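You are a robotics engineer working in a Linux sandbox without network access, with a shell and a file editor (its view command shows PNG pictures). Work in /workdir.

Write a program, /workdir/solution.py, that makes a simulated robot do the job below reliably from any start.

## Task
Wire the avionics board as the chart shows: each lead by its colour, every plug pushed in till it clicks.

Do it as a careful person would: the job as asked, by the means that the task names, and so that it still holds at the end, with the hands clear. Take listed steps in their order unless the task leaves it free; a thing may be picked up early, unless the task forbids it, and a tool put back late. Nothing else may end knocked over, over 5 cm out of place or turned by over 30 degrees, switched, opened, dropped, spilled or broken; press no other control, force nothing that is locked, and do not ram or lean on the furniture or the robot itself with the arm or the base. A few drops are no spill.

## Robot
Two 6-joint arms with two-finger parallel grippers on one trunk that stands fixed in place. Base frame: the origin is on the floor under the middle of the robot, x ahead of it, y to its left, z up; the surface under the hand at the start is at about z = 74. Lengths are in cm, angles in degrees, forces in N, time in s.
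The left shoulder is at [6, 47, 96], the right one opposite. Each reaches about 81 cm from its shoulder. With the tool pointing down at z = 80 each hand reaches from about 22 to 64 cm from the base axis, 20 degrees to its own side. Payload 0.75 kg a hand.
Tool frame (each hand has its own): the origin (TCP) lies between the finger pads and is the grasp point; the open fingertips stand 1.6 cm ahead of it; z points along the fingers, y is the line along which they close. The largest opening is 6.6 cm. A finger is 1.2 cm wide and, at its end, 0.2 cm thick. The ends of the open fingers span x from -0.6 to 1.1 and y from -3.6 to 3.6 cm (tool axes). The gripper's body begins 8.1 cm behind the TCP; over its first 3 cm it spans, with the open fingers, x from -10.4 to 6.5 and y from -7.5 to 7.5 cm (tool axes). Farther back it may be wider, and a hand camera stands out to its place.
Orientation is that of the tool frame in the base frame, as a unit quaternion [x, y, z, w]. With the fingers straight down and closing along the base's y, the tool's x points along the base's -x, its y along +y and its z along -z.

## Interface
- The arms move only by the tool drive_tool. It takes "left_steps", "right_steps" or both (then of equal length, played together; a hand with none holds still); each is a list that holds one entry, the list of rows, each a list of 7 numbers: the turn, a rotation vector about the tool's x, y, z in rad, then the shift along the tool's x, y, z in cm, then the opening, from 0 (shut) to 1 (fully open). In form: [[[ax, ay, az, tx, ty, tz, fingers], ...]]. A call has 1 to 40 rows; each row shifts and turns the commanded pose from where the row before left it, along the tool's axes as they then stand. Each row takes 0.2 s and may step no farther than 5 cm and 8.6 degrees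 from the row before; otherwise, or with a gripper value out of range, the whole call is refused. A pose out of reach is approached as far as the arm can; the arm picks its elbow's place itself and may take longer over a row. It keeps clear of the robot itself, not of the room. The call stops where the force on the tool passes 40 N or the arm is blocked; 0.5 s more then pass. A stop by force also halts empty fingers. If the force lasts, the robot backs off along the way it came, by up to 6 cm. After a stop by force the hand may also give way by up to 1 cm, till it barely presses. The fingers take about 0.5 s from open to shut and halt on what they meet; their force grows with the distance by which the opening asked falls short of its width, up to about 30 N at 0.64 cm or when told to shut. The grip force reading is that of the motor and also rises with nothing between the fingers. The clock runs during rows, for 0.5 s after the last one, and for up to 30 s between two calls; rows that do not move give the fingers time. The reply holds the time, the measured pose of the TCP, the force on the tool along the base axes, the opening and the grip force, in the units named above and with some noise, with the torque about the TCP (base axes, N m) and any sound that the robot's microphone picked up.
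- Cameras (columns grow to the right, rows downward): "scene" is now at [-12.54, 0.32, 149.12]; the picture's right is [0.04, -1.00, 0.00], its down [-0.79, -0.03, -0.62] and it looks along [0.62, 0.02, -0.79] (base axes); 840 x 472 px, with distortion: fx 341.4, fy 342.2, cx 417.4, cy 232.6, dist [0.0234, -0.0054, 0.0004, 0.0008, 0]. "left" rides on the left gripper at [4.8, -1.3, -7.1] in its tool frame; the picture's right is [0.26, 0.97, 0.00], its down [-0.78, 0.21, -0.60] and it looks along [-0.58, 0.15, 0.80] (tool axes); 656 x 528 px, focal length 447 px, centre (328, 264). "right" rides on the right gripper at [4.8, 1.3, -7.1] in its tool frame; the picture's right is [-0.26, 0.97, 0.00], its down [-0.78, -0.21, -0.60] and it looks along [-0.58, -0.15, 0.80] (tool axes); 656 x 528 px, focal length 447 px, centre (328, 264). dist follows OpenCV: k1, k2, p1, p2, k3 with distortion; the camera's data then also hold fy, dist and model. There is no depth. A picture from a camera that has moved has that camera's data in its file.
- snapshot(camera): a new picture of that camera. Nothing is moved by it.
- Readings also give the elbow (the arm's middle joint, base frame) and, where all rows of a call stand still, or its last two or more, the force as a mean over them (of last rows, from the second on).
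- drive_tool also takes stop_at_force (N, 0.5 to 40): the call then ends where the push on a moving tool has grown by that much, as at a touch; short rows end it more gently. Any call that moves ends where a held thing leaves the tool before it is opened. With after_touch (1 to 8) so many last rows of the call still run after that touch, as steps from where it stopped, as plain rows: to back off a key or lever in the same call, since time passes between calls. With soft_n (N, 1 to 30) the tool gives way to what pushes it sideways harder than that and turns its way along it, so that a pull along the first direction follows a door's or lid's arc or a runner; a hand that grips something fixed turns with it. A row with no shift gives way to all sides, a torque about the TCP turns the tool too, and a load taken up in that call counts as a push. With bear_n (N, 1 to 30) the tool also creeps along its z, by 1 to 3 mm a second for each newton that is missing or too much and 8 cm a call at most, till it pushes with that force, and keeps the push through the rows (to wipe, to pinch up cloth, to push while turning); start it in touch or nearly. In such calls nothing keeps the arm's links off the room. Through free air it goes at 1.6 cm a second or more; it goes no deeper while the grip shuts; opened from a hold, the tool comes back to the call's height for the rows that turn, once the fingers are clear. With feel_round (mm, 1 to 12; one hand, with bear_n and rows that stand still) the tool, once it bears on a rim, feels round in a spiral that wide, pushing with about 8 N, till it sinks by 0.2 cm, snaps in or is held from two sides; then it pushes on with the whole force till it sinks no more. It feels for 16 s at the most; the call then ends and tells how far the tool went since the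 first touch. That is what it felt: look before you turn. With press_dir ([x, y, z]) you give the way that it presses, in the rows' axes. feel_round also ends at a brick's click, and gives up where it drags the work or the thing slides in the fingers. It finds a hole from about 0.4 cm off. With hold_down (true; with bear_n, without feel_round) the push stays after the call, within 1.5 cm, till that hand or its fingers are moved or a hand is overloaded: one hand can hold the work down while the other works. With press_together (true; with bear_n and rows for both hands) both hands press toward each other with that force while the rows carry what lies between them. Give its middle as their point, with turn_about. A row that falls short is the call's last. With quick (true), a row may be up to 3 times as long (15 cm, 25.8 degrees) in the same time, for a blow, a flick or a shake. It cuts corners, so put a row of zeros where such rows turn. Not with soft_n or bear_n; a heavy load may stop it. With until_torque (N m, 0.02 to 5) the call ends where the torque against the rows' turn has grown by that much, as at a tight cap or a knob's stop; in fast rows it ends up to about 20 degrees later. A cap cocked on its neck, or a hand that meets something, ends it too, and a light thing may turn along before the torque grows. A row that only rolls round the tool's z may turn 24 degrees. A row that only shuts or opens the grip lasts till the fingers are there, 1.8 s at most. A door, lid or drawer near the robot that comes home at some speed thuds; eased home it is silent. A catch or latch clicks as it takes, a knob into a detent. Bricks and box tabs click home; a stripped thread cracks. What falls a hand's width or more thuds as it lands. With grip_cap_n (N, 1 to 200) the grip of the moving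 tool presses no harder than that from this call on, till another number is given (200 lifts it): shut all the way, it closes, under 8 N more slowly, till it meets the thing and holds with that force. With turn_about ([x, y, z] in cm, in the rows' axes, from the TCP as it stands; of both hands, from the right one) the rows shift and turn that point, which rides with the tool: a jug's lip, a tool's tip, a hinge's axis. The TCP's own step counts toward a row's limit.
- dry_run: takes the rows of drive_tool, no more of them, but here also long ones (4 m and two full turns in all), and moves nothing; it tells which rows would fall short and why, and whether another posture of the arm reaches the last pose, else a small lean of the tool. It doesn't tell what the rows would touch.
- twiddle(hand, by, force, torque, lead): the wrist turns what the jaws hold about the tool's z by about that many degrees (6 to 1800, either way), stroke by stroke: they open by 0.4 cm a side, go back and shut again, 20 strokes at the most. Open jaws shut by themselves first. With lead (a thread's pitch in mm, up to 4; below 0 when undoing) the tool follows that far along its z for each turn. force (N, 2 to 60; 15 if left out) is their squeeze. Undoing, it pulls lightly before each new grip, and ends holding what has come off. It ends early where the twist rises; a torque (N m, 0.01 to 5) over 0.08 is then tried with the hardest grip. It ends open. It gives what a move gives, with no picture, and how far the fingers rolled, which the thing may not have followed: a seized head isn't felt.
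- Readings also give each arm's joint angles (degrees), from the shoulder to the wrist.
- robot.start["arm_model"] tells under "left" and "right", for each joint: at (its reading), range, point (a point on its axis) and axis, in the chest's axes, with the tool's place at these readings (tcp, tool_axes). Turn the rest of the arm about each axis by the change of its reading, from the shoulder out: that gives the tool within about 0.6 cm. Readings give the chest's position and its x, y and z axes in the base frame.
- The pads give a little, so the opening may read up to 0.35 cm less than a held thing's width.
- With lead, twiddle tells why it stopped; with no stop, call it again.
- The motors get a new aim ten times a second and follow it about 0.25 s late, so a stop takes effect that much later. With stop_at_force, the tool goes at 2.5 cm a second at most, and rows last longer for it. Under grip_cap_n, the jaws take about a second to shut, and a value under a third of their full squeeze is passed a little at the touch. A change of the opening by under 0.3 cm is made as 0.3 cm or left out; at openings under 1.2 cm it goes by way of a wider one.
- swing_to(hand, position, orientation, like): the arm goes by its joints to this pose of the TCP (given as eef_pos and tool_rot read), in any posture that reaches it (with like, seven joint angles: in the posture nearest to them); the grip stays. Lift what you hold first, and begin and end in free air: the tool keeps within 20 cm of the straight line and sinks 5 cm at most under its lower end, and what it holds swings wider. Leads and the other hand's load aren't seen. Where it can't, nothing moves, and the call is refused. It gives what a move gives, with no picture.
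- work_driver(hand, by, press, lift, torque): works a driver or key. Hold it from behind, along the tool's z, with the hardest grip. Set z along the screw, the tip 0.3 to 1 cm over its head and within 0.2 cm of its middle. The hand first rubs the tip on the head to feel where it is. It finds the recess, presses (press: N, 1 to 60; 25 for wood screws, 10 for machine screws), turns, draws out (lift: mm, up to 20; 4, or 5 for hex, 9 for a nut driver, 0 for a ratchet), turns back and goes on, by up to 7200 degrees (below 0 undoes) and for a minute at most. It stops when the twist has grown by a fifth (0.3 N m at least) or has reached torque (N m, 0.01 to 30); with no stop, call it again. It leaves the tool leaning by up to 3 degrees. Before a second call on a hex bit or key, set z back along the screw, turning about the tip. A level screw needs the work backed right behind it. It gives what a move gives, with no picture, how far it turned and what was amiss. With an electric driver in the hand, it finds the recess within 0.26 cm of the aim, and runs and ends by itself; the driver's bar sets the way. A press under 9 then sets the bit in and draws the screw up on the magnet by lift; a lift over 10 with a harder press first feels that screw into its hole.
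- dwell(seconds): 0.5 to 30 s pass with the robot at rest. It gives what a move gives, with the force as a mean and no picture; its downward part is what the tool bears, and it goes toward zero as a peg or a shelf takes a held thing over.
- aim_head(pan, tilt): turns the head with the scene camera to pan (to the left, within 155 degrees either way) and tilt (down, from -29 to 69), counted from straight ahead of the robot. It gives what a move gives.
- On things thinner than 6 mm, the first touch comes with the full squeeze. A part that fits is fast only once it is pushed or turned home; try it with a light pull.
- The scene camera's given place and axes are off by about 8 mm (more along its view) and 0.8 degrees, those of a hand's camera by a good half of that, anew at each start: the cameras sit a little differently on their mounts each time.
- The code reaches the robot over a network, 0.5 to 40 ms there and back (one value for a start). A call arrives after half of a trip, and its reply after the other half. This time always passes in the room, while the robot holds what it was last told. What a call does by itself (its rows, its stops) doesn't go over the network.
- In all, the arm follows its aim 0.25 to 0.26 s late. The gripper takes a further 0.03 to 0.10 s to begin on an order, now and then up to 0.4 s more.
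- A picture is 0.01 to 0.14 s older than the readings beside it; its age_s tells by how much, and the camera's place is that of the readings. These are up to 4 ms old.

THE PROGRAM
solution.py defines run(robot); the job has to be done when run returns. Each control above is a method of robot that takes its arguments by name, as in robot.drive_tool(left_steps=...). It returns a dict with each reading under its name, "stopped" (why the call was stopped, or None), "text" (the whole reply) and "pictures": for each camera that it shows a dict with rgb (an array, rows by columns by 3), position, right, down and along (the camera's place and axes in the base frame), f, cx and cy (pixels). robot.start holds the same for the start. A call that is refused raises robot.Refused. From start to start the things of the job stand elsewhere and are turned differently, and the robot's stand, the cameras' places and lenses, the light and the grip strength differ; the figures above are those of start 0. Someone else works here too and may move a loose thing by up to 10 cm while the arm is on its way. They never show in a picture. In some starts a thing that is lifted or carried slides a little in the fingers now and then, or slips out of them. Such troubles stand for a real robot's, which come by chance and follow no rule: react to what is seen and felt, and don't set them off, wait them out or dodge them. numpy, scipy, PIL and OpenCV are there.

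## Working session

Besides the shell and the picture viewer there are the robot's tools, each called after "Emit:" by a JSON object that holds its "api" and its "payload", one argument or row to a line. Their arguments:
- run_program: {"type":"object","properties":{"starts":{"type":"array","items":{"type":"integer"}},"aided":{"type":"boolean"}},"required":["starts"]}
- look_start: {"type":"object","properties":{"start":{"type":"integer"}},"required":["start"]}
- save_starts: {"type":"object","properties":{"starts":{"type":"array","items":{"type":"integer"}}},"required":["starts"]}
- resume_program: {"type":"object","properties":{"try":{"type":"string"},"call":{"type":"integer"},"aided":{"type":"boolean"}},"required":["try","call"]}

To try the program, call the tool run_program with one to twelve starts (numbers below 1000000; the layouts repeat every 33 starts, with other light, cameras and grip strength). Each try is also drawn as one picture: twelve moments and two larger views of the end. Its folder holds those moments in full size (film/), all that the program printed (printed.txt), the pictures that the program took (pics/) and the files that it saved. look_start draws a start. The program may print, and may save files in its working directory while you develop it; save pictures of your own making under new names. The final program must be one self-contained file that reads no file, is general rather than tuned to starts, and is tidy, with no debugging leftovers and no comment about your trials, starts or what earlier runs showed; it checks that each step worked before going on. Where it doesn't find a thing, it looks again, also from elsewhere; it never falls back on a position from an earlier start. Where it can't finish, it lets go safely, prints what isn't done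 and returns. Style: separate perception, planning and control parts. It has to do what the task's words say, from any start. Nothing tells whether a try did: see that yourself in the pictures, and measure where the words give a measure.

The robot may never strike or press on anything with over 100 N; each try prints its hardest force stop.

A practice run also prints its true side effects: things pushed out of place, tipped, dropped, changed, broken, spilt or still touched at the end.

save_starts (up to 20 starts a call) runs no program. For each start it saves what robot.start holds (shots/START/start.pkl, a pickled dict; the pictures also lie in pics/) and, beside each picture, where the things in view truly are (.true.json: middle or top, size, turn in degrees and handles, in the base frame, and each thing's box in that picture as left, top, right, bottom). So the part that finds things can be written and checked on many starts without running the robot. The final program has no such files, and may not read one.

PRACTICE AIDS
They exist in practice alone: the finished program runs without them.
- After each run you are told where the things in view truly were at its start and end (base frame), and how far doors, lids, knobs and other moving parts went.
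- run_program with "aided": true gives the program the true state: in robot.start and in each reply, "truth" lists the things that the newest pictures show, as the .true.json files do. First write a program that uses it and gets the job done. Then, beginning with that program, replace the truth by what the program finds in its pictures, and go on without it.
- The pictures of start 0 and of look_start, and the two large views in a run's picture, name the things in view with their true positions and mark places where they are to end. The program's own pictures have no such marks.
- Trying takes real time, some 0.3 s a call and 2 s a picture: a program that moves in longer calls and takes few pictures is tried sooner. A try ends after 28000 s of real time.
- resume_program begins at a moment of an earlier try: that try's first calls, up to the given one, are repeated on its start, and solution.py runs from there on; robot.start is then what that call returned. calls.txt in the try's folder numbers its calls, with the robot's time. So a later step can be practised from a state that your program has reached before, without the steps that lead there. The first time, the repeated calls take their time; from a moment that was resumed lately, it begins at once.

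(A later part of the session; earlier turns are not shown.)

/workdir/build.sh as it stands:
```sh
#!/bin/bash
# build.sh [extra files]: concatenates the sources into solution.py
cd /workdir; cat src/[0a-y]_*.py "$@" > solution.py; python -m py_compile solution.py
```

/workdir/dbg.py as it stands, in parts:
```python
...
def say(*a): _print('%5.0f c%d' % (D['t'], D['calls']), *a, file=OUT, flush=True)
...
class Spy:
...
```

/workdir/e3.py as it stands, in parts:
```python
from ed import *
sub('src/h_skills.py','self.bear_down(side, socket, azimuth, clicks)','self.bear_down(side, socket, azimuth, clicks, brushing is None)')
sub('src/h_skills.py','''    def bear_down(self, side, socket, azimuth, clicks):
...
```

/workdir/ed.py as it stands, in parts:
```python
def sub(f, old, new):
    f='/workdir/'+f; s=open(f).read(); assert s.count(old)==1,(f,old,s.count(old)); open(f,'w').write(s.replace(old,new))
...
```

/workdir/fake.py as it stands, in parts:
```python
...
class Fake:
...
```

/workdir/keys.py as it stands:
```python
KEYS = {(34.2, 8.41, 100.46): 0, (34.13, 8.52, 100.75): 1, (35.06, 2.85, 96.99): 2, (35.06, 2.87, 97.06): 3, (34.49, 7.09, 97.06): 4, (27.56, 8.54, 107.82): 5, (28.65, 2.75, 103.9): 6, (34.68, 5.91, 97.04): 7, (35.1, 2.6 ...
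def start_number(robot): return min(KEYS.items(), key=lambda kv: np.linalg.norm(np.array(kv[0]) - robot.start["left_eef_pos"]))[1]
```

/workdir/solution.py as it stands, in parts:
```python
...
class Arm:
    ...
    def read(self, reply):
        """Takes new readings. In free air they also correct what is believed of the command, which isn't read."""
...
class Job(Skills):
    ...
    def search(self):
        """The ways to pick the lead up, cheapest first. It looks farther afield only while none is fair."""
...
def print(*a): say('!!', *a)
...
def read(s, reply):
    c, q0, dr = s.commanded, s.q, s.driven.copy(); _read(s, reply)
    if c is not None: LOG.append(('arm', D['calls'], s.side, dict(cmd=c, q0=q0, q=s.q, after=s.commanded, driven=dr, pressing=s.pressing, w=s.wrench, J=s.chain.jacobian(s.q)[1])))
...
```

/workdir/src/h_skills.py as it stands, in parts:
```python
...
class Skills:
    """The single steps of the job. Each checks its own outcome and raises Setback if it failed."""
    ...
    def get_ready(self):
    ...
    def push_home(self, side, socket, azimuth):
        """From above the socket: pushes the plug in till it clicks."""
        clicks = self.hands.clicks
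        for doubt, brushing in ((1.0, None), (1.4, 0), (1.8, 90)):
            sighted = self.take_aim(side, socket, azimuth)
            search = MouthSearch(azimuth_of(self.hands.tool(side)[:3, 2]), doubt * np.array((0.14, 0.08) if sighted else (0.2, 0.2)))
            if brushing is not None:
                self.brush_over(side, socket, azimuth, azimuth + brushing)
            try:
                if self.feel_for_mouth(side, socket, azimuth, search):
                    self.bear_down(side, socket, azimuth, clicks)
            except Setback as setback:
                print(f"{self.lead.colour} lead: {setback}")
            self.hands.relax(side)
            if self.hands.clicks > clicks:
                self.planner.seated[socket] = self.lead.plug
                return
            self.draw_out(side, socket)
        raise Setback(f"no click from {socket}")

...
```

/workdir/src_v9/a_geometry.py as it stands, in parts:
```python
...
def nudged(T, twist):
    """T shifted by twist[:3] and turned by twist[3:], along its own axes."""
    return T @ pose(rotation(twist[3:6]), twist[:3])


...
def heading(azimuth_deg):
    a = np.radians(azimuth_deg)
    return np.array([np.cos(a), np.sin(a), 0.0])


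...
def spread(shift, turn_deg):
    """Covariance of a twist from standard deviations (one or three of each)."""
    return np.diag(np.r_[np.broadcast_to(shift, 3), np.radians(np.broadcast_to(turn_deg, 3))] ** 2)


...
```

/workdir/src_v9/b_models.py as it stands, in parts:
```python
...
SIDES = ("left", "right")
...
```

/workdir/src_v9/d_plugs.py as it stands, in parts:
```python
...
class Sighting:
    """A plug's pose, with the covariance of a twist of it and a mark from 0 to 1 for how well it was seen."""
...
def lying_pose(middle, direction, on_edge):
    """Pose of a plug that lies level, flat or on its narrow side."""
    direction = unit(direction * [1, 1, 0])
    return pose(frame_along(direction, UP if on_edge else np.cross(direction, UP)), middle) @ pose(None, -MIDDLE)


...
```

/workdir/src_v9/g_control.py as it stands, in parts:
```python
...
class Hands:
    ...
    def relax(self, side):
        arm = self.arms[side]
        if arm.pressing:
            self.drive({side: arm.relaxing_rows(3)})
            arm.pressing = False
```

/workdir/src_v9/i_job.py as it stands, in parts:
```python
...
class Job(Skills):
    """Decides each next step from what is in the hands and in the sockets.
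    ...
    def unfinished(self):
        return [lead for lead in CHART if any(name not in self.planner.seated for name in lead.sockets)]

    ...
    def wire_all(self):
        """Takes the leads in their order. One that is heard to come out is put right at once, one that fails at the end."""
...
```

```bash
cd /workdir; cat src/f_planning.py
```

```text
# =============================================================================
# Planning: where the hands may be, and how they get there
# =============================================================================

PINCH = np.array([0.2, 0, 0.9])
TIPWARD = np.array([0, 0, 0.15])
PLUG_GRIP = np.array([0, 0, -1.5])
CORD_GRIP = CORD_END - [0, 0, 2.5]
SLANT, CORD_SLANT = 50, 75
TIP_BALLS, FINGER_BALLS = 12, 32
CORD_ARCH = 1.5


def grip_pose(point, slant, across=False):
    """A plug's pose in the tool's frame, pinched at a point, with its pin slanting from the fingers towards the camera."""
    axes = rotation([0, np.radians(slant), 0]) @ rotation([0, 0, np.pi / 2 * across])
    return pose(axes, PINCH) @ pose(None, -point)


def upright(place, azimuth):
    """Pose of a plug that points down, with its width across the azimuth."""
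    return pose(tool_axes(azimuth, 0), place)


def hanging_from(cord_end, direction, length):
    """Where the middle of a plug comes to rest on a length of cord that leaves its hold in a direction."""
    bend = angle_between(direction, -UP) / 180
    aside = unit(direction * [1, 1, 0]) * 4.1 * bend ** 2
    return cord_end + aside - UP * (length - 4.2 * bend ** 2 + MIDDLE[2] - CORD_END[2])


@dataclass
class Stance:
    """A hand's true pose with the arm's joint angles, the balls that it fills, and how awkward it is."""
    side: str
    tool: np.ndarray
    q: np.ndarray
    balls: np.ndarray
    cost: float


def cheapest(options, key=first):
    """The option of the least cost, or None if none is possible."""
    best = min(options, key=key, default=None)
    return None if best is None or key(best) == np.inf else best


def best_stance(stances):
    return cheapest(stances, lambda stance: stance.cost)


def gap_between(balls, others):
    if not len(balls) or not len(others):
        return np.inf
    apart = np.linalg.norm(balls[:, None, :3] - others[None, :, :3], axis=2)
    return (apart - balls[:, 3:] - others[:, 3]).min()


def hand_gap(balls, others):
    """Clearance between two hands. Finger and finger are granted more, since they have to meet at a plug."""
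    return min(gap_between(balls[:FINGER_BALLS], others[:FINGER_BALLS]) + 1.3,
               gap_between(balls[FINGER_BALLS:], others), gap_between(balls[:FINGER_BALLS], others[FINGER_BALLS:]))


def crowding(gap, least, plenty):
    """Cost of a clearance: none from plenty on, and endless under the least."""
    lack = max(0.0, (plenty - gap) / (plenty - least))
    return np.inf if lack > 1 else 10 * lack ** 2 + 20 * lack ** 10


class MouthSearch:
    """Where a socket's mouth may lie beside the aim, along the camera's line of sight and across it."""
    CATCH, HEIGHT_PER_DEPTH = 0.13, -0.6

    def __init__(self, azimuth, doubt):
        self.axes = np.array([heading(azimuth), heading(azimuth + 90)])
        self.places = np.array(list(product(np.linspace(-0.6, 0.6, 25), repeat=2)))
        self.odds, self.touched = (1 + np.sum((self.places / doubt) ** 2, 1) / 5) ** -3.5, False

    def caught(self, places):
        """The chance that a pin set down at each of these places slips into a mouth at each place."""
        return np.exp(-(np.linalg.norm(places[..., None, :] - self.places, axis=-1) / self.CATCH) ** 3)

    def best(self):
        return self.places[np.argmax(self.caught(self.places) @ self.odds)] @ self.axes

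    def missed(self, offset):
        """Takes in where the pin came to stand. A top that is higher than it looked is also nearer to the camera."""
        self.odds *= 1 - 0.85 * self.caught(self.axes @ offset)
        if not self.touched:
            self.odds *= 0.2 + np.exp(-((offset[2] - self.HEIGHT_PER_DEPTH * self.places[:, 0]) / 0.1) ** 2)
        self.touched = True


class Planner:
    """Knows what stands in the room, and rates poses and ways of the hands.

    Up to whim is added to each cost at random, so that a step that has failed is next tried in another way.
    """
    STAND = ((-20, 0, 70), (40, 70, 15))

    def __init__(self, calibration, wall_y):
        self.calibration, self.chains, self.wall_y = calibration, calibration.chains, wall_y
        self.seated = {}
        self.whim, self.dice = 0.0, np.random.default_rng(0)
        depth = SOCKET_HEIGHT / 2
        modules = [((*middle, -depth), (*size, depth)) for middle, size, _ in MODULES]
        others = [((0, 0, -SOCKET_HEIGHT), (*PLATE_HALF, SOCKET_HEIGHT - PLATE_DEPTH)),
                  ((10.3, 0, 0), (1.2, PLATE_HALF[1], 4.2)), ((29, 0, 0), (10, 24, 30)), ((0, 0, -SOCKET_HEIGHT - 50), (200, 200, 50))]
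        self.boxes = np.array(modules + others)

    @property
    def table_z(self):
        return self.calibration.board()[2, 3] - SOCKET_HEIGHT

    def free_sockets(self):
        return [name for name in SOCKETS if name not in self.seated]

    def plug_balls(self, seated):
        """The plugs in these sockets with the first bit of their cords."""
        return np.array([(*self.calibration.socket(name) + height * UP, radius) for name, plug in seated.items()
                         for height, radius in ((0.9, plug.width / 2), (2.0, plug.width / 2), (3.1, 0.35), (4.0, 0.1))]).reshape(-1, 4)

    def room_gap(self, balls):
        """Least clearance between the balls and what is fixed in the room."""
        def to_boxes(points, boxes):
            beyond = np.abs(points[:, None] - boxes[:, 0]) - boxes[:, 1]
            return (np.linalg.norm(np.maximum(beyond, 0), axis=2) + np.minimum(beyond.max(2), 0)).min(1)

        on_board = to_boxes(carry(inverse(self.calibration.board()), balls[:, :3]), self.boxes)
        nearest = np.minimum.reduce([on_board, to_boxes(balls[:, :3], np.array([self.STAND])), balls[:, 1] - self.wall_y - 1.5])
        return (nearest - balls[:, 3]).min()

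    def balls(self, side, tool, q, gap):
        local = gripper_balls(side, gap)
        points = self.chains[side].links(q)[1]
        forearm = [(*points[4] + share * (points[2] - points[4]), 3.5) for share in (0.17, 0.34, 0.5, 0.75, 1)]
        return np.vstack([np.column_stack([carry(tool, local[:, :3]), local[:, 3]]), forearm])

    @staticmethod
    def strain(q):
        """Cost of a posture that nears a joint's stop, the straight elbow or the straight wrist."""
        _, shoulder, elbow, twist, bend, roll = np.degrees(q)
        return (crowding(shoulder, -28, -10) + crowding(-shoulder, -65, -56) + crowding(elbow, 30, 52)
                + crowding(-elbow, -165, -145) + crowding(-abs(twist), -160, -110) + crowding(bend, 12, 28)
                + crowding(-bend, -120, -108) + crowding(-abs(roll), -167, -145))

    def stance(self, side, tool, gap, others=(), seated=None):
        """Rates a hand's pose among the room, the seated plugs and other stances; the fingertips may touch the room.

        A hand that points back to its own side costs more, for it winds the cord round its fingers on the way there.
        """
        q = self.chains[side].posture(tool)
        cost = np.inf if q is None else self.strain(q)
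        if cost == np.inf:
            return Stance(side, tool, q, np.zeros((0, 4)), cost)
        balls = self.balls(side, tool, q, gap)
        cost += crowding(self.room_gap(balls[TIP_BALLS:]), 0.1, 1.5)
        cost += crowding(gap_between(balls, self.plug_balls(self.seated if seated is None else seated)), -0.4, 1.2)
        cost += max((crowding(hand_gap(balls, other.balls), 1.5, 5) for other in others), default=0)
        cost += 25 * ramp(tool[1, 2] * OUTWARD[side], 0.45, 0.75)
        return Stance(side, tool, q, balls, cost + self.whim * self.dice.random())

    def route(self, starts, goals, gaps, tether, detours):
        """Legs that take the hands from their readings to the goals' with room to spare, or None.

        A leg is a goal for each hand that moves and the height of its arch. tether(tools) tells by how much
        the lead in hand would be overstretched. The detours are readings to go by if no direct way is free.
        """
        plugs = np.vstack([self.plug_balls(self.seated) + [0, 0, rise, 0] for rise in (0, CORD_ARCH)])

        def room(postures):
            tools = {side: self.calibration.tool(side, postures[side]) for side in SIDES}
            balls = {side: self.balls(side, tools[side], postures[side], gaps[side]) for side in SIDES}
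            fixed = min(min(self.room_gap(balls[side]), gap_between(balls[side], plugs)) for side in goals)
            return np.array([fixed, gap_between(*balls.values()), -tether(tools)])

        def shortfall(postures, legs, bearable):
            postures, worst = dict(postures), 0.0
            for ends, lift in legs:
                shares = np.linspace(0, 1, 16)[1:]
                paths = {side: self.chains[side].between(postures[side], ends[side], shares, lift) for side in ends}
                for k in range(len(shares)):
                    postures.update({side: path[k] for side, path in paths.items()})
                    worst = max(worst, (wanted - room(postures)).max())
                    if worst >= bearable:
                        return worst
            return worst

        def direct(postures, ends, bearable):
            orders = [[ends]] + [[{side: ends[side]} for side in order] for order in permutations(ends) if len(ends) > 1]
            best = (bearable, None)
            for lift, order in product((0, 4, 8, 14), orders):
                legs = [(part, lift) for part in order]
                best = min(best, (shortfall(postures, legs, best[0]), legs), key=first)
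                if best[0] <= 0:
                    break
            return best

        wanted = np.minimum.reduce([[2.5, 3.0, 0.0], room(starts), room({**starts, **goals})]) - 0.3
        best = direct(starts, goals, 1.2)
        for via in detours:
            if best[0] < 0.5:
                break
            there = direct(starts, via, best[0])
            onward = direct({**starts, **via}, goals, best[0]) if there[1] else there
            if onward[1]:
                best = (max(there[0], onward[0]), there[1] + onward[1])
        return best[1]
```

```bash
cd /workdir; ./build.sh; python - <<'E'
import ast,re,collections
src=open('solution.py').read(); t=ast.parse(src)
names=[]
for n in ast.walk(t):
    if isinstance(n,(ast.FunctionDef,ast.ClassDef)): names.append(n.name)
for n in t.body:
    if isinstance(n,ast.Assign):
        names+= [x.id for x in ast.walk(n) if isinstance(x,ast.Name) and isinstance(x.ctx,ast.Store) and x.id.isupper()]
print('unused',[n for n in set(names) if len(re.findall(r'\b'+n+r'\b',src))<2 and not n.startswith('__')])
# unused arguments and locals
for f in ast.walk(t):
    if isinstance(f,ast.FunctionDef):
        loads={x.id for x in ast.walk(f) if isinstance(x,ast.Name) and isinstance(x.ctx,ast.Load)}
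        st={x.id for x in ast.walk(f) if isinstance(x,ast.Name) and isinstance(x.ctx,ast.Store)}|{a.arg for a in f.args.args}
        u=[x for x in st-loads if x not in('_','self')]
        if u: print(f.name,u)
print(len(src.splitlines()),'lines; longest',max(map(len,src.splitlines())), sum(len(l)>135 for l in src.splitlines()))
print([l.strip() for l in src.splitlines() if re.search(r'#|open\(|pickle|truth|time\.',l) and '====' not in l])
E
```

```text
unused []
2303 lines; longest 150 8
['# Geometry (cm, radians unless a name says degrees; poses are 4 x 4 matrices)', '# What the things of the job and the gripper are like', "# The board's frame lies in the plane of the sockets, amid the flight controller's; x points away from the robot.", "# Each module's top: middle, half size and colour.", '# The chart, in an order that leaves the way to each socket free: the far row first.', '# Hue and its tolerance in degrees, and the least saturation.', "# Sections of a finger along the tool's z: its span in x, and in y from the gripping plane outward.", '# Perception: pictures and outlines', '# Perception: plugs', "# Perception: the board, the fingers, and the arms' calibration", '# Planning: where the hands may be, and how they get there', '# Control: the arms and the cameras', '# Skills: looking about, taking hold, pushing home', '# ---- getting about', '# ---- the board', '# ---- taking a lead from the table', '# ---- what is in hand', '# ---- from hand to hand', '# ---- plugging in', '# ---- looking the work over, and giving up', '# The job', "# Places to look for a lead, nearest first: x, and the distance aside from the board's middle.", '# ---- choosing', '# ---- doing']
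```

```bash
cd /workdir; python - <<'E'
from ed import *
f='src/h_skills.py'
sub(f,'''            except Setback as setback:
                print(f"{self.lead.colour} lead: {setback}")
            self.hands.relax(side)
''','''            except Setback as setback:
                if side not in self.holds:
                    raise
                print(f"{self.lead.colour} lead: {setback}")
            self.hands.relax(side)
''')
E
cat > fuzz.py <<'E'
# fault injection on the kinematic stand-in: only looks for crashes
import os
RNG = np.random.default_rng(int(os.environ['SEED'])); P = {}
_drive = Fake.drive_tool
def drive(s, **k):
    for h in SIDES:
        if s.r[h + '_finger_gap'] < 1.9 and RNG.random() < P['slip']:
            GAP[h] = 0.0; s.r[h + '_finger_gap'] = 0.0
    r = _drive(s, **k); r['heard'] = ''
    for h in SIDES:
        if RNG.random() < P['snag']: r[h + '_ft_force'] = list(RNG.normal(0, 15, 3))
    if JOB and any(a.pressing for a in JOB[0].arms.values()) and RNG.random() < P['click']: r['heard'] = 'snap'
    if RNG.random() < P['pop']: r['heard'] = 'pop'
    if RNG.random() < P['stop']: r['stopped'] = 'force'
    return r
Fake.drive_tool = drive
def find_plug(p, l, e, *a):
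    if RNG.random() < P['blind']: return None
    return Sighting(nudged(e.pose, RNG.normal(0, 1, 6) * np.sqrt(np.abs(np.diag(e.covariance))) * RNG.choice([.3, 1, 3], p=[.7, .2, .1])), spread(.1, 2), 1)
def find_mouth(*a): return None if RNG.random() < P['blind'] else np.zeros(2)
def lying_plugs(p, l, z):
    if RNG.random() < P['blind']: return []
    at = (RNG.uniform(22, 60), RNG.uniform(-50, 45), 74.6) if RNG.random() < .3 else (30, 32 if l.colour in 'orange yellow white black' else -40, 74.6)
    return [Sighting(lying_pose(at, heading(RNG.uniform(0, 360) if RNG.random() < .4 else 180), not l.plug.round and RNG.random() < .3), spread(.1, 2), 1)]
_holes = Skills.open_holes
Skills.open_holes = lambda s, side: _holes(s, side)[:0] + [n for n in s.planner.seated if RNG.random() < .05]
JOB = []; ALL = CHART
def run(robot):
    global CHART
    t0 = time.time(); n = 0
    while time.time() - t0 < float(os.environ['SECS']):
        P.update(slip=0, stop=0, pop=0, blind=0, click=0, snag=0); GAP.clear(); JOB.clear()
        CHART = tuple(ALL[i] for i in RNG.choice(8, 2, replace=False))
        k = Job(Spy(Fake())); k.get_ready(); JOB.append(k); n += 1
        P.update(slip=RNG.choice([0, .01, .04]), stop=RNG.choice([0, .01, .05]), pop=RNG.choice([0, .01]), blind=RNG.choice([0, .1, .4]), click=RNG.choice([.05, .3, 1]), snag=RNG.choice([0, .3]))
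        try: k.wire_all(); say('END', [l.colour for l in k.unfinished()], 'holds', list(k.holds), P)
        except Exception: say('CRASH', P, traceback.format_exc())
E
(SEED=1 SECS=420 timeout 570 python fake.py fuzz.py 3 >fz1.txt 2>&1 &) ; SEED=2 SECS=420 timeout 570 python fake.py fuzz.py 20 >fz2.txt 2>&1; tail -3 fz1.txt fz2.txt | cut -c1-200; grep -c "END" fake/3.txt fake/20.txt; grep -h -A14 CRASH fake/3.txt fake/20.txt | grep -v "^    " | cut -c1-160 | head -50
```

```text
fake/3.txt:7
fake/20.txt:13tail: option used in invalid context -- 3
```

```bash
cd /workdir; cat fz1.txt fz2.txt | cut -c1-200; grep -h "END" fake/3.txt fake/20.txt | cut -c1-60 | sort -k3 | awk '{$1=$2="";print}' | sort | uniq -c | sort -rn | head; grep -h "!!" fake/3.txt fake/20.txt | sed 's/.*lead: //' | sed 's/[A-Z0-9][A-Z0-9 ]*$//' | sort | uniq -c | sort -rn | head -30; ./build.sh; rm -rf src_v10; cp -r src src_v10; cp solution.py final_v10.py
(SEED=11 SECS=2900 OMP_NUM_THREADS=1 nohup nice python fake.py fuzz.py 3 >fz1.txt 2>&1 &) ; (SEED=12 SECS=2900 OMP_NUM_THREADS=1 nohup nice python fake.py fuzz.py 20 >fz2.txt 2>&1 &)
```

```text
      3   RELEASE_END purple left
      3   END [] holds [] {'slip': np.float64(0.01), 'stop
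      2   RELEASE_END white left
      2   END [] holds [] {'slip': np.float64(0.04), 'stop
      2   END [] holds [] {'slip': np.float64(0.0), 'stop':
      1   RELEASE_END white right
      1   RELEASE_END red left
      1   RELEASE_END orange left
      1   RELEASE_END green left
      1   RELEASE_END blue left
     34 the lead has slipped from the right hand
     27 a move was stopped: force
     23 the plug doesn't go into 
     20 the lead has slipped from the left hand
     17 the plug isn't where it was
     14 the hanging plug is not to be seen
     10 the hanging plug doesn't come to rest
      5 a push was stopped: force
      4 the plug has shifted in the fingers
      3 the plug in SENSOR is not to be seen
      1 the plug in 6 V is not to be seen
      1   238 c2669 !! cpu 454.
```

Emit:
{"api": "run_program", "payload": {
  "starts": [1005,2018,3031,4044,5057,6070,7083,8096,9109,10122,11135,12148]
}}

```text
start 1005: the program ran to its end; ended at 894 s after 526 calls; force stops 0; side effects: none; picture: runs/036_start1005/film.png
truly, at the start (base frame, cm): yellow lead middle [52.0, 29.7, 74.4]; yellow plug middle [38.4, 27.0, 74.6], turned -75.0 degrees; yellow plug middle [65.9, 29.6, 74.6], turned -90.0 degrees; green lead middle [43.9, -26.5, 74.3]; green plug middle [30.4, -22.8, 74.6], turned -107.0 degrees; green plug middle [57.7, -28.8, 74.6], turned -103.0 degrees; orange lead middle [49.1, 36.6, 74.3]; orange plug middle [35.2, 37.9, 74.6], turned -98.0 degrees; orange plug middle [62.8, 34.1, 74.6], turned -98.0 degrees; blue lead middle [49.4, -33.7, 74.3]; blue plug middle [35.6, -32.2, 74.6], turned -94.0 degrees; blue plug middle [63.4, -34.0, 74.6], turned -94.0 degrees; white lead middle [46.0, 19.7, 74.3];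 white plug middle [32.4, 18.3, 74.5], turned -86.0 degrees; white plug middle [59.7, 20.0, 74.5], turned -86.0 degrees; red lead middle [48.5, -47.8, 74.3]
truly, at the end (base frame, cm): yellow lead middle [56.2, 5.2, 82.7]; yellow plug middle [55.3, 11.0, 78.3], turned -90.0 degrees; yellow plug middle [50.3, 0.8, 78.3], turned 141.0 degrees; green lead middle [56.4, -4.1, 82.8]; green plug middle [50.3, -2.4, 78.3], turned 175.0 degrees; green plug middle [55.3, -9.0, 78.3], turned 100.0 degrees; orange lead middle [56.5, -3.6, 82.4]; orange plug middle [55.3, 1.0, 78.3], turned -102.0 degrees; orange plug middle [50.3, -5.5, 78.3], turned 119.0 degrees; blue lead middle [56.3, -13.8, 81.8]; blue plug middle [55.3, -19.0, 78.3], turned -120.0 degrees; blue plug middle [50.3, -8.8, 78.3], turned 30.0 degrees; white lead middle [46.4, 7.1, 84.1]; white plug middle [40.8, 11.0, 78.5], turned -90.0 degrees; white plug middle [46.3, 0.8, 78.5], turned 90.0 degrees; red lead middle [46.2, -4.3, 80.2]

start 2018: the program ran to its end; ended at 913 s after 533 calls; force stops 0; side effects: none; picture: runs/036_start2018/film.png
truly, at the start (base frame, cm): yellow lead middle [42.9, 27.8, 74.3]; yellow plug middle [29.0, 27.3, 74.6], turned -90.0 degrees; yellow plug middle [56.9, 27.2, 74.6], turned -90.0 degrees; green lead middle [44.8, -31.8, 74.3]; green plug middle [30.9, -31.1, 74.6], turned -90.0 degrees; green plug middle [58.8, -31.2, 74.6], turned -90.0 degrees; orange lead middle [56.9, 39.2, 74.3]; orange plug middle [43.3, 42.2, 74.6], turned -105.0 degrees; orange plug middle [70.2, 35.1, 74.6], turned -105.0 degrees; blue lead middle [48.5, -38.9, 74.3]; blue plug middle [34.6, -38.4, 74.6], turned -90.0 degrees; blue plug middle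 [62.5, -38.4, 74.6], turned -90.0 degrees; white lead middle [42.6, 20.6, 74.3]; white plug middle [29.2, 17.9, 74.5], turned -81.0 degrees; white plug middle [56.3, 22.2, 74.5], turned -81.0 degrees; red lead middle [52.5, -44.2, 74.3]
truly, at the end (base frame, cm): yellow lead middle [56.2, 5.1, 83.0]; yellow plug middle [55.3, 11.0, 78.3], turned -90.0 degrees; yellow plug middle [50.3, 0.8, 78.3], turned 134.0 degrees; green lead middle [56.5, -5.0, 81.5]; green plug middle [55.3, -9.0, 78.3], turned -82.0 degrees; green plug middle [50.3, -2.4, 78.3], turned -22.0 degrees; orange lead middle [56.3, -2.4, 81.0]; orange plug middle [55.3, 1.0, 78.3], turned -99.0 degrees; orange plug middle [50.3, -5.5, 78.3], turned -136.0 degrees; blue lead middle [56.2, -13.6, 82.0]; blue plug middle [55.3, -19.0, 78.3], turned -120.0 degrees; blue plug middle [50.3, -8.8, 78.3], turned -61.0 degrees; white lead middle [44.0, 4.8, 85.1]; white plug middle [46.3, 0.8, 78.5], turned 91.0 degrees; white plug middle [40.7, 11.0, 78.5], turned 89.0 degrees; red lead middle [45.5, -2.9, 80.0]

start 3031: the program ran to its end; ended at 928 s after 556 calls; force stops 0; side effects: none; picture: runs/036_start3031/film.png
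truly, at the start (base frame, cm): yellow lead middle [51.1, 21.0, 74.3]; yellow plug middle [37.3, 19.0, 74.6], turned -84.0 degrees; yellow plug middle [65.0, 22.0, 74.6], turned -84.0 degrees; green lead middle [54.7, -39.2, 74.4]; green plug middle [41.8, -33.9, 74.6], turned -108.0 degrees; green plug middle [68.0, -43.4, 74.6], turned -109.0 degrees; orange lead middle [45.8, 31.6, 74.3]; orange plug middle [31.8, 31.2, 74.6], turned -91.0 degrees; orange plug middle [59.7, 30.8, 74.6], turned -91.0 degrees; blue lead middle [45.7, -43.7, 74.3]; blue plug middle [31.8, -43.0, 74.6], turned -90.0 degrees; blue plug middle [59.7, -43.2, 74.6], turned -90.0 degrees; white lead middle [43.6, 16.2, 74.3]; white plug middle [30.0, 14.4, 74.5], turned -85.0 degrees; white plug middle [57.3, 16.9, 74.5], turned -85.0 degrees; red lead middle [42.0, -50.8, 74.3]
truly, at the end (base frame, cm): yellow lead middle [56.1, -0.2, 83.2]; yellow plug middle [55.3, 6.0, 78.3], turned -100.0 degrees; yellow plug middle [50.3, -4.2, 78.3], turned 118.0 degrees; green lead middle [56.4, -9.5, 82.4]; green plug middle [55.3, -14.0, 78.3], turned -78.0 degrees; green plug middle [50.3, -7.4, 78.3], turned 18.0 degrees; orange lead middle [56.2, -9.1, 82.5]; orange plug middle [55.3, -4.0, 78.3], turned -121.0 degrees; orange plug middle [50.3, -10.6, 78.3], turned 98.0 degrees; blue lead middle [53.3, -19.2, 82.6]; blue plug middle [50.3, -13.8, 78.3], turned -22.0 degrees; blue plug middle [55.3, -24.0, 78.3], turned -175.0 degrees; white lead middle [45.7, 1.8, 84.8]; white plug middle [40.8, 6.0, 78.5], turned -90.0 degrees; white plug middle [46.3, -4.2, 78.5], turned 90.0 degrees; red lead middle [45.8, -8.2, 79.9]

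start 4044: the program ran to its end; ended at 915 s after 530 calls; force stops 0; side effects: none; picture: runs/036_start4044/film.png
truly, at the start (base frame, cm): yellow lead middle [40.0, 15.4, 74.3]; yellow plug middle [26.0, 15.4, 74.6], turned -92.0 degrees; yellow plug middle [53.9, 14.2, 74.6], turned -92.0 degrees; green lead middle [48.4, -40.2, 74.3]; green plug middle [34.5, -38.6, 74.6], turned -94.0 degrees; green plug middle [62.3, -40.5, 74.6], turned -94.0 degrees; orange lead middle [47.5, 25.4, 74.3]; orange plug middle [33.6, 26.4, 74.6], turned -97.0 degrees; orange plug middle [61.3, 23.2, 74.6], turned -97.0 degrees; blue lead middle [40.7, -37.6, 74.3]; blue plug middle [26.7, -36.7, 74.6], turned -91.0 degrees; blue plug middle [54.6, -37.4, 74.6], turned -91.0 degrees; white lead middle [37.0, 10.2, 74.3]; white plug middle [23.4, 8.7, 74.5], turned -86.0 degrees; white plug middle [50.7, 10.6, 74.5], turned -86.0 degrees; red lead middle [41.9, -55.0, 74.3]
truly, at the end (base frame, cm): yellow lead middle [50.3, -6.2, 83.3]; yellow plug middle [45.3, -9.2, 78.3], turned -120.0 degrees; yellow plug middle [50.3, 1.0, 78.3], turned 79.0 degrees; green lead middle [51.5, -15.1, 82.0]; green plug middle [50.3, -19.0, 78.3], turned -81.0 degrees; green plug middle [45.3, -12.4, 78.3], turned -36.0 degrees; orange lead middle [51.3, -14.1, 81.9]; orange plug middle [50.3, -9.0, 78.3], turned -132.0 degrees; orange plug middle [45.3, -15.6, 78.3], turned 106.0 degrees; blue lead middle [49.4, -25.3, 80.9]; blue plug middle [45.3, -18.8, 78.3], turned -20.0 degrees; blue plug middle [50.3, -29.0, 78.2], turned -10.0 degrees; white lead middle [40.5, -3.8, 85.0]; white plug middle [41.3, -9.2, 78.5], turned -89.0 degrees; white plug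 middle [35.7, 1.0, 78.5], turned 90.0 degrees; red lead middle [41.2, -14.1, 80.2]

start 5057: the program ran to its end; ended at 895 s after 526 calls; force stops 0; side effects: none; picture: runs/036_start5057/film.png
truly, at the start (base frame, cm): yellow lead middle [38.3, 25.2, 74.3]; yellow plug middle [24.4, 23.8, 74.6], turned -86.0 degrees; yellow plug middle [52.3, 25.5, 74.6], turned -86.0 degrees; green lead middle [43.6, -33.7, 74.3]; green plug middle [30.4, -29.4, 74.6], turned -105.0 degrees; green plug middle [57.2, -36.9, 74.6], turned -106.0 degrees; orange lead middle [45.5, 37.3, 74.3]; orange plug middle [31.9, 40.0, 74.6], turned -99.0 degrees; orange plug middle [58.2, 32.0, 74.6], turned -109.0 degrees; blue lead middle [34.8, -39.5, 74.3]; blue plug middle [20.8, -38.9, 74.6], turned -90.0 degrees; blue plug middle [48.7, -39.0, 74.6], turned -90.0 degrees; white lead middle [46.0, 19.9, 74.3]; white plug middle [32.3, 20.0, 74.5], turned -93.0 degrees; white plug middle [59.6, 18.6, 74.5], turned -93.0 degrees; red lead middle [42.4, -46.0, 74.3]
truly, at the end (base frame, cm): yellow lead middle [46.2, 4.9, 82.9]; yellow plug middle [45.3, 11.0, 78.3], turned -100.0 degrees; yellow plug middle [40.3, 0.8, 78.3], turned 124.0 degrees; green lead middle [46.4, -5.1, 81.3]; green plug middle [45.3, -9.0, 78.3], turned -70.0 degrees; green plug middle [40.3, -2.4, 78.3], turned -42.0 degrees; orange lead middle [46.4, -3.1, 81.1]; orange plug middle [45.3, 1.0, 78.3], turned -111.0 degrees; orange plug middle [40.3, -5.6, 78.3], turned -146.0 degrees; blue lead middle [46.2, -13.8, 81.8]; blue plug middle [45.3, -19.0, 78.3], turned -119.0 degrees; blue plug middle [40.3, -8.8, 78.3], turned 18.0 degrees; white lead middle [35.2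, 6.9, 84.7]; white plug middle [30.7, 11.0, 78.5], turned 89.0 degrees; white plug middle [36.3, 0.8, 78.5], turned -90.0 degrees; red lead middle [34.5, -3.7, 85.5]

start 6070: the program ran to its end; ended at 969 s after 551 calls; force stops 1, the hardest at 40 N; side effects: none; picture: runs/036_start6070/film.png
truly, at the start (base frame, cm): yellow lead middle [38.6, 22.8, 74.3]; yellow plug middle [24.8, 21.2, 74.6], turned -78.0 degrees; yellow plug middle [52.5, 22.7, 74.6], turned -83.0 degrees; green lead middle [38.6, -32.8, 74.3]; green plug middle [25.4, -28.1, 74.6], turned -107.0 degrees; green plug middle [52.1, -36.5, 74.6], turned -107.0 degrees; orange lead middle [40.4, 33.0, 74.3]; orange plug middle [26.4, 33.3, 74.6], turned -94.0 degrees; orange plug middle [54.3, 31.6, 74.6], turned -94.0 degrees; blue lead middle [52.7, -46.9, 74.3]; blue plug middle [38.8, -47.4, 74.6], turned -86.0 degrees; blue plug middle [66.6, -45.3, 74.6], turned -86.0 degrees; white lead middle [52.6, 21.3, 74.3]; white plug middle [39.4, 17.6, 74.5], turned -76.0 degrees; white plug middle [66.0, 24.0, 74.5], turned -76.0 degrees; red lead middle [39.4, -52.3, 74.3]
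truly, at the end (base frame, cm): yellow lead middle [51.1, -0.3, 82.9]; yellow plug middle [50.3, 6.0, 78.3], turned -103.0 degrees; yellow plug middle [45.3, -4.2, 78.3], turned 116.0 degrees; green lead middle [50.8, -8.8, 83.8]; green plug middle [45.3, -7.4, 78.3], turned -166.0 degrees; green plug middle [50.3, -14.0, 78.3], turned 101.0 degrees; orange lead middle [51.5, -8.8, 82.2]; orange plug middle [50.3, -4.0, 78.3], turned -112.0 degrees; orange plug middle [45.3, -10.6, 78.3], turned 106.0 degrees; blue lead middle [49.4, -20.4, 81.3]; blue plug middle [45.3, -13.8, 78.3], turned -23.0 degrees; blue plug middle [50.3, -24.0, 78.3], turned 40.0 degrees; white lead middle [41.3, 2.9, 82.5]; white plug middle [35.7, 6.0, 78.5], turned -90.0 degrees; white plug middle [41.3, -4.2, 78.5], turned -90.0 degrees; red lead middle [41.1, -9.0, 80.5]
black lead: the left fingers closed to 2.06 cm

start 7083: the program ran to its end; ended at 926 s after 535 calls; force stops 0; side effects: none; picture: runs/036_start7083/film.png
truly, at the start (base frame, cm): yellow lead middle [47.6, 24.8, 74.3]; yellow plug middle [33.7, 26.4, 74.6], turned -99.0 degrees; yellow plug middle [61.3, 22.1, 74.6], turned -99.0 degrees; green lead middle [46.5, -29.8, 74.3]; green plug middle [32.6, -30.3, 74.6], turned -86.0 degrees; green plug middle [60.4, -28.2, 74.6], turned -86.0 degrees; orange lead middle [54.3, 39.9, 74.3]; orange plug middle [40.4, 40.3, 74.6], turned -94.0 degrees; orange plug middle [68.2, 38.4, 74.6], turned -94.0 degrees; blue lead middle [46.5, -39.5, 74.3]; blue plug middle [32.6, -38.3, 74.6], turned -93.0 degrees; blue plug middle [60.5, -39.5, 74.6], turned -93.0 degrees; white lead middle [53.8, 21.0, 74.3]; white plug middle [40.2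, 19.6, 74.5], turned -86.0 degrees; white plug middle [67.6, 21.3, 74.5], turned -87.0 degrees; red lead middle [48.9, -45.7, 74.3]
truly, at the end (base frame, cm): yellow lead middle [56.3, 5.2, 82.7]; yellow plug middle [55.3, 11.0, 78.3], turned -90.0 degrees; yellow plug middle [50.3, 0.8, 78.3], turned 143.0 degrees; green lead middle [56.4, -4.3, 82.7]; green plug middle [55.3, -9.0, 78.3], turned -81.0 degrees; green plug middle [50.3, -2.4, 78.3], turned 39.0 degrees; orange lead middle [56.5, -3.7, 82.4]; orange plug middle [55.3, 1.0, 78.3], turned -110.0 degrees; orange plug middle [50.3, -5.6, 78.3], turned 143.0 degrees; blue lead middle [54.7, -14.2, 82.6]; blue plug middle [50.3, -8.8, 78.3], turned -21.0 degrees; blue plug middle [55.3, -19.0, 78.3], turned -161.0 degrees; white lead middle [45.8, 7.0, 84.6]; white plug middle [40.7, 11.0, 78.5], turned -90.0 degrees; white plug middle [46.3, 0.8, 78.5], turned 90.0 degrees; red lead middle [46.3, -4.1, 79.6]

start 8096: the program ran to its end; ended at 995 s after 567 calls; force stops 0; side effects: none; picture: runs/036_start8096/film.png
truly, at the start (base frame, cm): yellow lead middle [42.5, 24.3, 74.3]; yellow plug middle [28.6, 22.6, 74.6], turned -85.0 degrees; yellow plug middle [56.4, 24.9, 74.6], turned -86.0 degrees; green lead middle [41.8, -28.7, 74.3]; green plug middle [28.5, -25.1, 74.6], turned -107.0 degrees; green plug middle [55.6, -30.2, 74.6], turned -102.0 degrees; orange lead middle [52.3, 24.2, 74.3]; orange plug middle [39.0, 20.0, 74.6], turned -75.0 degrees; orange plug middle [65.9, 27.4, 74.6], turned -74.0 degrees; blue lead middle [42.3, -37.8, 74.3]; blue plug middle [28.5, -35.4, 74.6], turned -98.0 degrees; blue plug middle [56.2, -39.1, 74.6], turned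 -98.0 degrees; white lead middle [43.8, 19.1, 74.3]; white plug middle [31.0, 14.9, 74.5], turned -61.0 degrees; white plug middle [57.3, 20.1, 74.5], turned -83.0 degrees; red lead middle [51.3, -47.6, 74.3]
truly, at the end (base frame, cm): yellow lead middle [55.0, 4.2, 79.8]; yellow plug middle [55.3, 11.0, 78.3], turned -91.0 degrees; yellow plug middle [50.3, 0.8, 78.3], turned 139.0 degrees; green lead middle [56.4, -4.5, 82.3]; green plug middle [55.3, -9.0, 78.3], turned -81.0 degrees; green plug middle [50.3, -2.4, 78.3], turned 39.0 degrees; orange lead middle [51.3, -0.1, 80.9]; orange plug middle [50.3, -5.6, 78.3], turned -133.0 degrees; orange plug middle [55.3, 1.0, 78.5], turned 30.0 degrees; blue lead middle [54.4, -15.3, 81.1]; blue plug middle [50.3, -8.8, 78.3], turned -22.0 degrees; blue plug middle [55.3, -19.0, 78.2], turned 40.0 degrees; white lead middle [46.3, 7.9, 82.2]; white plug middle [40.7, 11.0, 78.5], turned -90.0 degrees; white plug middle [46.3, 0.8, 78.5], turned -90.0 degrees; red lead middle [46.2, -4.3, 79.8]
purple lead: the hanging plug is not where it can be taken
purple lead: the hanging plug is not where it can be taken

start 9109: the program ran to its end; ended at 889 s after 533 calls; force stops 0; side effects: none; picture: runs/036_start9109/film.png
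truly, at the start (base frame, cm): yellow lead middle [54.0, 28.0, 74.3]; yellow plug middle [40.4, 24.8, 74.6], turned -79.0 degrees; yellow plug middle [67.8, 30.0, 74.6], turned -79.0 degrees; green lead middle [41.9, -28.8, 74.3]; green plug middle [28.2, -26.3, 74.6], turned -98.0 degrees; green plug middle [55.8, -30.2, 74.6], turned -98.0 degrees; orange lead middle [51.0, 40.1, 74.3]; orange plug middle [37.0, 40.1, 74.6], turned -93.0 degrees; orange plug middle [64.9, 38.9, 74.6], turned -93.0 degrees; blue lead middle [46.3, -37.7, 74.3]; blue plug middle [32.4, -36.2, 74.6], turned -94.0 degrees; blue plug middle [60.2, -38.0, 74.6], turned -94.0 degrees; white lead middle [42.8, 20.1, 74.3]; white plug middle [29.1, 20.0, 74.5], turned -92.0 degrees; white plug middle [56.5, 19.1, 74.5], turned -92.0 degrees; red lead middle [44.6, -45.6, 74.3]
truly, at the end (base frame, cm): yellow lead middle [56.2, 5.1, 82.8]; yellow plug middle [55.3, 11.0, 78.3], turned -90.0 degrees; yellow plug middle [50.3, 0.8, 78.3], turned 134.0 degrees; green lead middle [56.5, -5.1, 82.1]; green plug middle [55.3, -9.0, 78.3], turned -80.0 degrees; green plug middle [50.3, -2.4, 78.3], turned -19.0 degrees; orange lead middle [56.6, -2.8, 82.0]; orange plug middle [55.3, 1.0, 78.3], turned -99.0 degrees; orange plug middle [50.3, -5.6, 78.3], turned 121.0 degrees; blue lead middle [56.2, -13.9, 81.9]; blue plug middle [55.3, -19.0, 78.3], turned -120.0 degrees; blue plug middle [50.3, -8.8, 78.3], turned 17.0 degrees; white lead middle [46.2, 7.9, 82.0]; white plug middle [40.7, 11.0, 78.5], turned -90.0 degrees; white plug middle [46.3, 0.8, 78.5], turned -90.0 degrees; red lead middle [46.2, -4.3, 80.2]

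start 10122: the program ran to its end; ended at 1121 s after 700 calls; force stops 0; side effects: none; picture: runs/036_start10122/film.png
truly, at the start (base frame, cm): yellow lead middle [55.2, 23.8, 74.3]; yellow plug middle [41.5, 26.5, 74.6], turned -103.0 degrees; yellow plug middle [68.6, 20.0, 74.6], turned -103.0 degrees; green lead middle [45.7, -27.7, 74.3]; green plug middle [31.8, -26.1, 74.6], turned -94.0 degrees; green plug middle [59.7, -28.1, 74.6], turned -94.0 degrees; orange lead middle [52.1, 39.5, 74.3]; orange plug middle [38.1, 40.0, 74.6], turned -95.0 degrees; orange plug middle [65.9, 37.8, 74.6], turned -95.0 degrees; blue lead middle [49.6, -39.8, 74.3]; blue plug middle [35.6, -40.2, 74.6], turned -86.0 degrees; blue plug middle [63.4, -38.3, 74.6], turned -86.0 degrees; white lead middle [54.6, 18.8, 74.3]; white plug middle [41.1, 21.1, 74.5], turned -102.0 degrees; white plug middle [67.9, 15.5, 74.5], turned -102.0 degrees; red lead middle [42.6, -48.7, 74.3]
truly, at the end (base frame, cm): yellow lead middle [56.3, 5.1, 82.8]; yellow plug middle [55.3, 11.0, 78.3], turned -89.0 degrees; yellow plug middle [50.3, 0.8, 78.3], turned 132.0 degrees; green lead middle [56.4, -4.6, 82.3]; green plug middle [55.3, -9.0, 78.5], turned -91.0 degrees; green plug middle [50.3, -2.4, 78.3], turned 19.0 degrees; orange lead middle [54.8, -5.3, 79.8]; orange plug middle [55.3, 1.0, 78.3], turned -174.0 degrees; orange plug middle [50.3, -5.6, 78.3], turned 47.0 degrees; blue lead middle [53.6, -14.0, 82.8]; blue plug middle [50.3, -8.8, 78.3], turned -21.0 degrees; blue plug middle [55.3, -19.0, 78.3], turned -140.0 degrees; white lead middle [41.3, 6.9, 80.6]; white plug middle [46.2, 0.8, 78.5], turned -90.0 degrees; white plug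 middle [40.7, 11.0, 78.5], turned -90.0 degrees; red lead middle [45.3, -1.6, 81.2]
orange lead: the plug slides in the fingers
orange lead: the plug has shifted in the fingers
orange lead: the hanging plug is not where it can be taken
orange lead: the hanging plug is not where it can be taken
orange lead: the hanging plug is not where it can be taken

start 11135: the program ran to its end; ended at 893 s after 515 calls; force stops 0; side effects: none; picture: runs/036_start11135/film.png
truly, at the start (base frame, cm): yellow lead middle [41.7, 18.5, 74.3]; yellow plug middle [28.0, 21.3, 74.6], turned -104.0 degrees; yellow plug middle [55.1, 14.7, 74.6], turned -104.0 degrees; green lead middle [48.2, -36.9, 74.3]; green plug middle [34.8, -33.1, 74.6], turned -104.0 degrees; green plug middle [61.8, -39.9, 74.6], turned -109.0 degrees; orange lead middle [47.9, 31.8, 74.3]; orange plug middle [34.0, 32.1, 74.6], turned -94.0 degrees; orange plug middle [61.8, 30.4, 74.6], turned -94.0 degrees; blue lead middle [41.9, -46.3, 74.3]; blue plug middle [27.9, -45.8, 74.6], turned -90.0 degrees; blue plug middle [55.8, -45.7, 74.6], turned -90.0 degrees; white lead middle [50.0, 20.8, 74.3]; white plug middle [36.5, 18.5, 74.5], turned -82.0 degrees; white plug middle [63.6, 22.0, 74.5], turned -83.0 degrees; red lead middle [50.5, -49.6, 74.3]
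truly, at the end (base frame, cm): yellow lead middle [51.2, -0.3, 82.5]; yellow plug middle [50.3, 6.0, 78.3], turned -100.0 degrees; yellow plug middle [45.3, -4.2, 78.3], turned 119.0 degrees; green lead middle [51.6, -10.0, 82.1]; green plug middle [50.3, -14.0, 78.2], turned -80.0 degrees; green plug middle [45.3, -7.4, 78.3], turned -23.0 degrees; orange lead middle [51.3, -9.0, 82.1]; orange plug middle [50.3, -4.0, 78.3], turned -110.0 degrees; orange plug middle [45.3, -10.6, 78.3], turned 103.0 degrees; blue lead middle [49.8, -20.0, 81.3]; blue plug middle [45.3, -13.8, 78.3], turned -20.0 degrees; blue plug middle [50.3, -24.0, 78.3], turned 45.0 degrees; white lead middle [40.9, 2.0, 84.6]; white plug middle [35.7, 6.0, 78.5], turned -90.0 degrees; white plug middle [41.3, -4.2, 78.5], turned 90.0 degrees; red lead middle [41.2, -9.2, 80.2]

start 12148: the program ran to its end; ended at 900 s after 527 calls; force stops 0; side effects: none; picture: runs/036_start12148/film.png
truly, at the start (base frame, cm): yellow lead middle [46.6, 26.0, 74.3]; yellow plug middle [32.8, 24.4, 74.6], turned -89.0 degrees; yellow plug middle [60.5, 26.5, 74.6], turned -88.0 degrees; green lead middle [46.1, -29.5, 74.3]; green plug middle [32.2, -29.2, 74.6], turned -89.0 degrees; green plug middle [60.1, -28.6, 74.6], turned -89.0 degrees; orange lead middle [35.9, 38.4, 74.3]; orange plug middle [22.0, 37.7, 74.6], turned -90.0 degrees; orange plug middle [49.9, 37.9, 74.6], turned -90.0 degrees; blue lead middle [38.4, -39.1, 74.3]; blue plug middle [24.4, -38.6, 74.6], turned -90.0 degrees; blue plug middle [52.3, -38.5, 74.6], turned -90.0 degrees; white lead middle [34.2, 22.1, 74.3]; white plug middle [47.9, 22.4, 74.5], turned -86.0 degrees; red lead middle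 [43.4, -46.9, 74.3]; red plug middle [30.4, -42.4, 74.6], turned -107.0 degrees
truly, at the end (base frame, cm): yellow lead middle [44.3, 5.6, 85.4]; yellow plug middle [40.3, 0.8, 78.3], turned -60.0 degrees; yellow plug middle [45.3, 11.0, 78.2], turned 78.0 degrees; green lead middle [46.4, -5.2, 81.3]; green plug middle [45.3, -9.0, 78.3], turned -80.0 degrees; green plug middle [40.3, -2.4, 78.3], turned -35.0 degrees; orange lead middle [42.9, -5.0, 79.4]; orange plug middle [40.3, -5.6, 78.3], turned 179.0 degrees; orange plug middle [45.3, 1.0, 78.3], turned 128.0 degrees; blue lead middle [46.3, -13.8, 81.7]; blue plug middle [45.3, -19.0, 78.3], turned -121.0 degrees; blue plug middle [40.3, -8.8, 78.3], turned 17.0 degrees; white lead middle [30.7, 4.9, 80.6]; white plug middle [36.3, 0.8, 78.5], turned 91.0 degrees; white plug middle [30.7, 11.0, 78.5], turned -91.0 degrees; red lead middle [34.8, -3.8, 85.4]
```

```bash
cd /workdir && cmp solution.py final_v10.py && echo same && grep -c . fake/3.txt fake/20.txt; grep -A14 CRASH fake/3.txt fake/20.txt | head -60; cat endview.py; ls
```

```text
same
fake/3.txt:2516
fake/20.txt:2639
"""endview.py RUN start... : crops of the last left/right hand pictures -> v/m.png"""
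import sys, glob, json, numpy as np, cv2
run, starts = sys.argv[1], sys.argv[2:]
tiles = []
for s in starts:
    for side in ('left', 'right'):
        f = sorted(glob.glob(f'runs/{run}_start{s}/pics/*_{side}.png'), key=lambda p: int(p.split('/')[-1].split('_')[0]))[-1]
        im = cv2.imread(f)[::-1, ::-1]
        im = cv2.resize(np.ascontiguousarray(im[168:]), None, fx=.6, fy=.6, interpolation=cv2.INTER_AREA)
        cv2.putText(im, f'{s} {side}', (4, 18), 0, 0.6, (0, 255, 255), 2)
        tiles.append(im)
while len(tiles) % 4: tiles.append(0 * tiles[0])
rows = [np.hstack(tiles[i:i + 4]) for i in range(0, len(tiles), 4)]
cv2.imwrite('v/m.png', np.vstack(rows))
__pycache__
aims.pkl
aims.py
b1.pkl
b2.pkl
bench.py
build.sh
bview.py
cal17.pkl
cases.pkl
dbg.py
dbg.txt
dev.py
drops.py
e1.py
e2.py
e3.py
ed.py
endview.py
ex_am.py
ex_base.py
ex_base2.py
ex_base3.py
exp.py
fake
fake.py
final_v10.py
ft1.py
full.py
fuzz.py
fz1.txt
fz2.txt
k.pkl
keys.py
lab1.py
lastpics.py
log.pkl
mk.py
mkbench.py
mkres.py
mont.py
off.py
p1.py
p2.py
p3.py
pics
r1.py
rep.sh
res_head.py
runs
sfm.pkl
sfm.py
sh.sh
shots
show.py
solution.py
src
src_v1
src_v10
src_v2
src_v3
src_v4
src_v5
src_v6
src_v7
src_v8
src_v9
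start0
t1.py
t10.py
t11.py
t12.py
t13.py
t14.py
t15.py
t16.py
t17.py
t18.py
t19.py
t2.py
t20.py
t21.py
t22.py
t23.py
t24.py
t25.py
t26.py
t27.py
t28.py
t29.py
t3.py
t30.py
t31.py
t32.py
t33.py
t34.py
t35.py
t36.py
t37.py
t38.py
t39.py
t4.py
t40.py
t41.py
t42.py
t43.py
t44.py
t45.py
t46.py
t47.py
t48.py
t49.py
t5.py
t50.py
t51.py
t52.py
t53.py
t54.py
t55.py
t56.py
t57.py
t58.py
t59.py
t6.py
t60.py
t61.py
t62.py
t63.py
t64.py
t65.py
t66.py
t67.py
t68.py
t69.py
t7.py
t70.py
t71.py
t72.py
t73.py
t74.py
t75.py
t76.py
t77.py
t8.py
t9.py
v
wb.py
```

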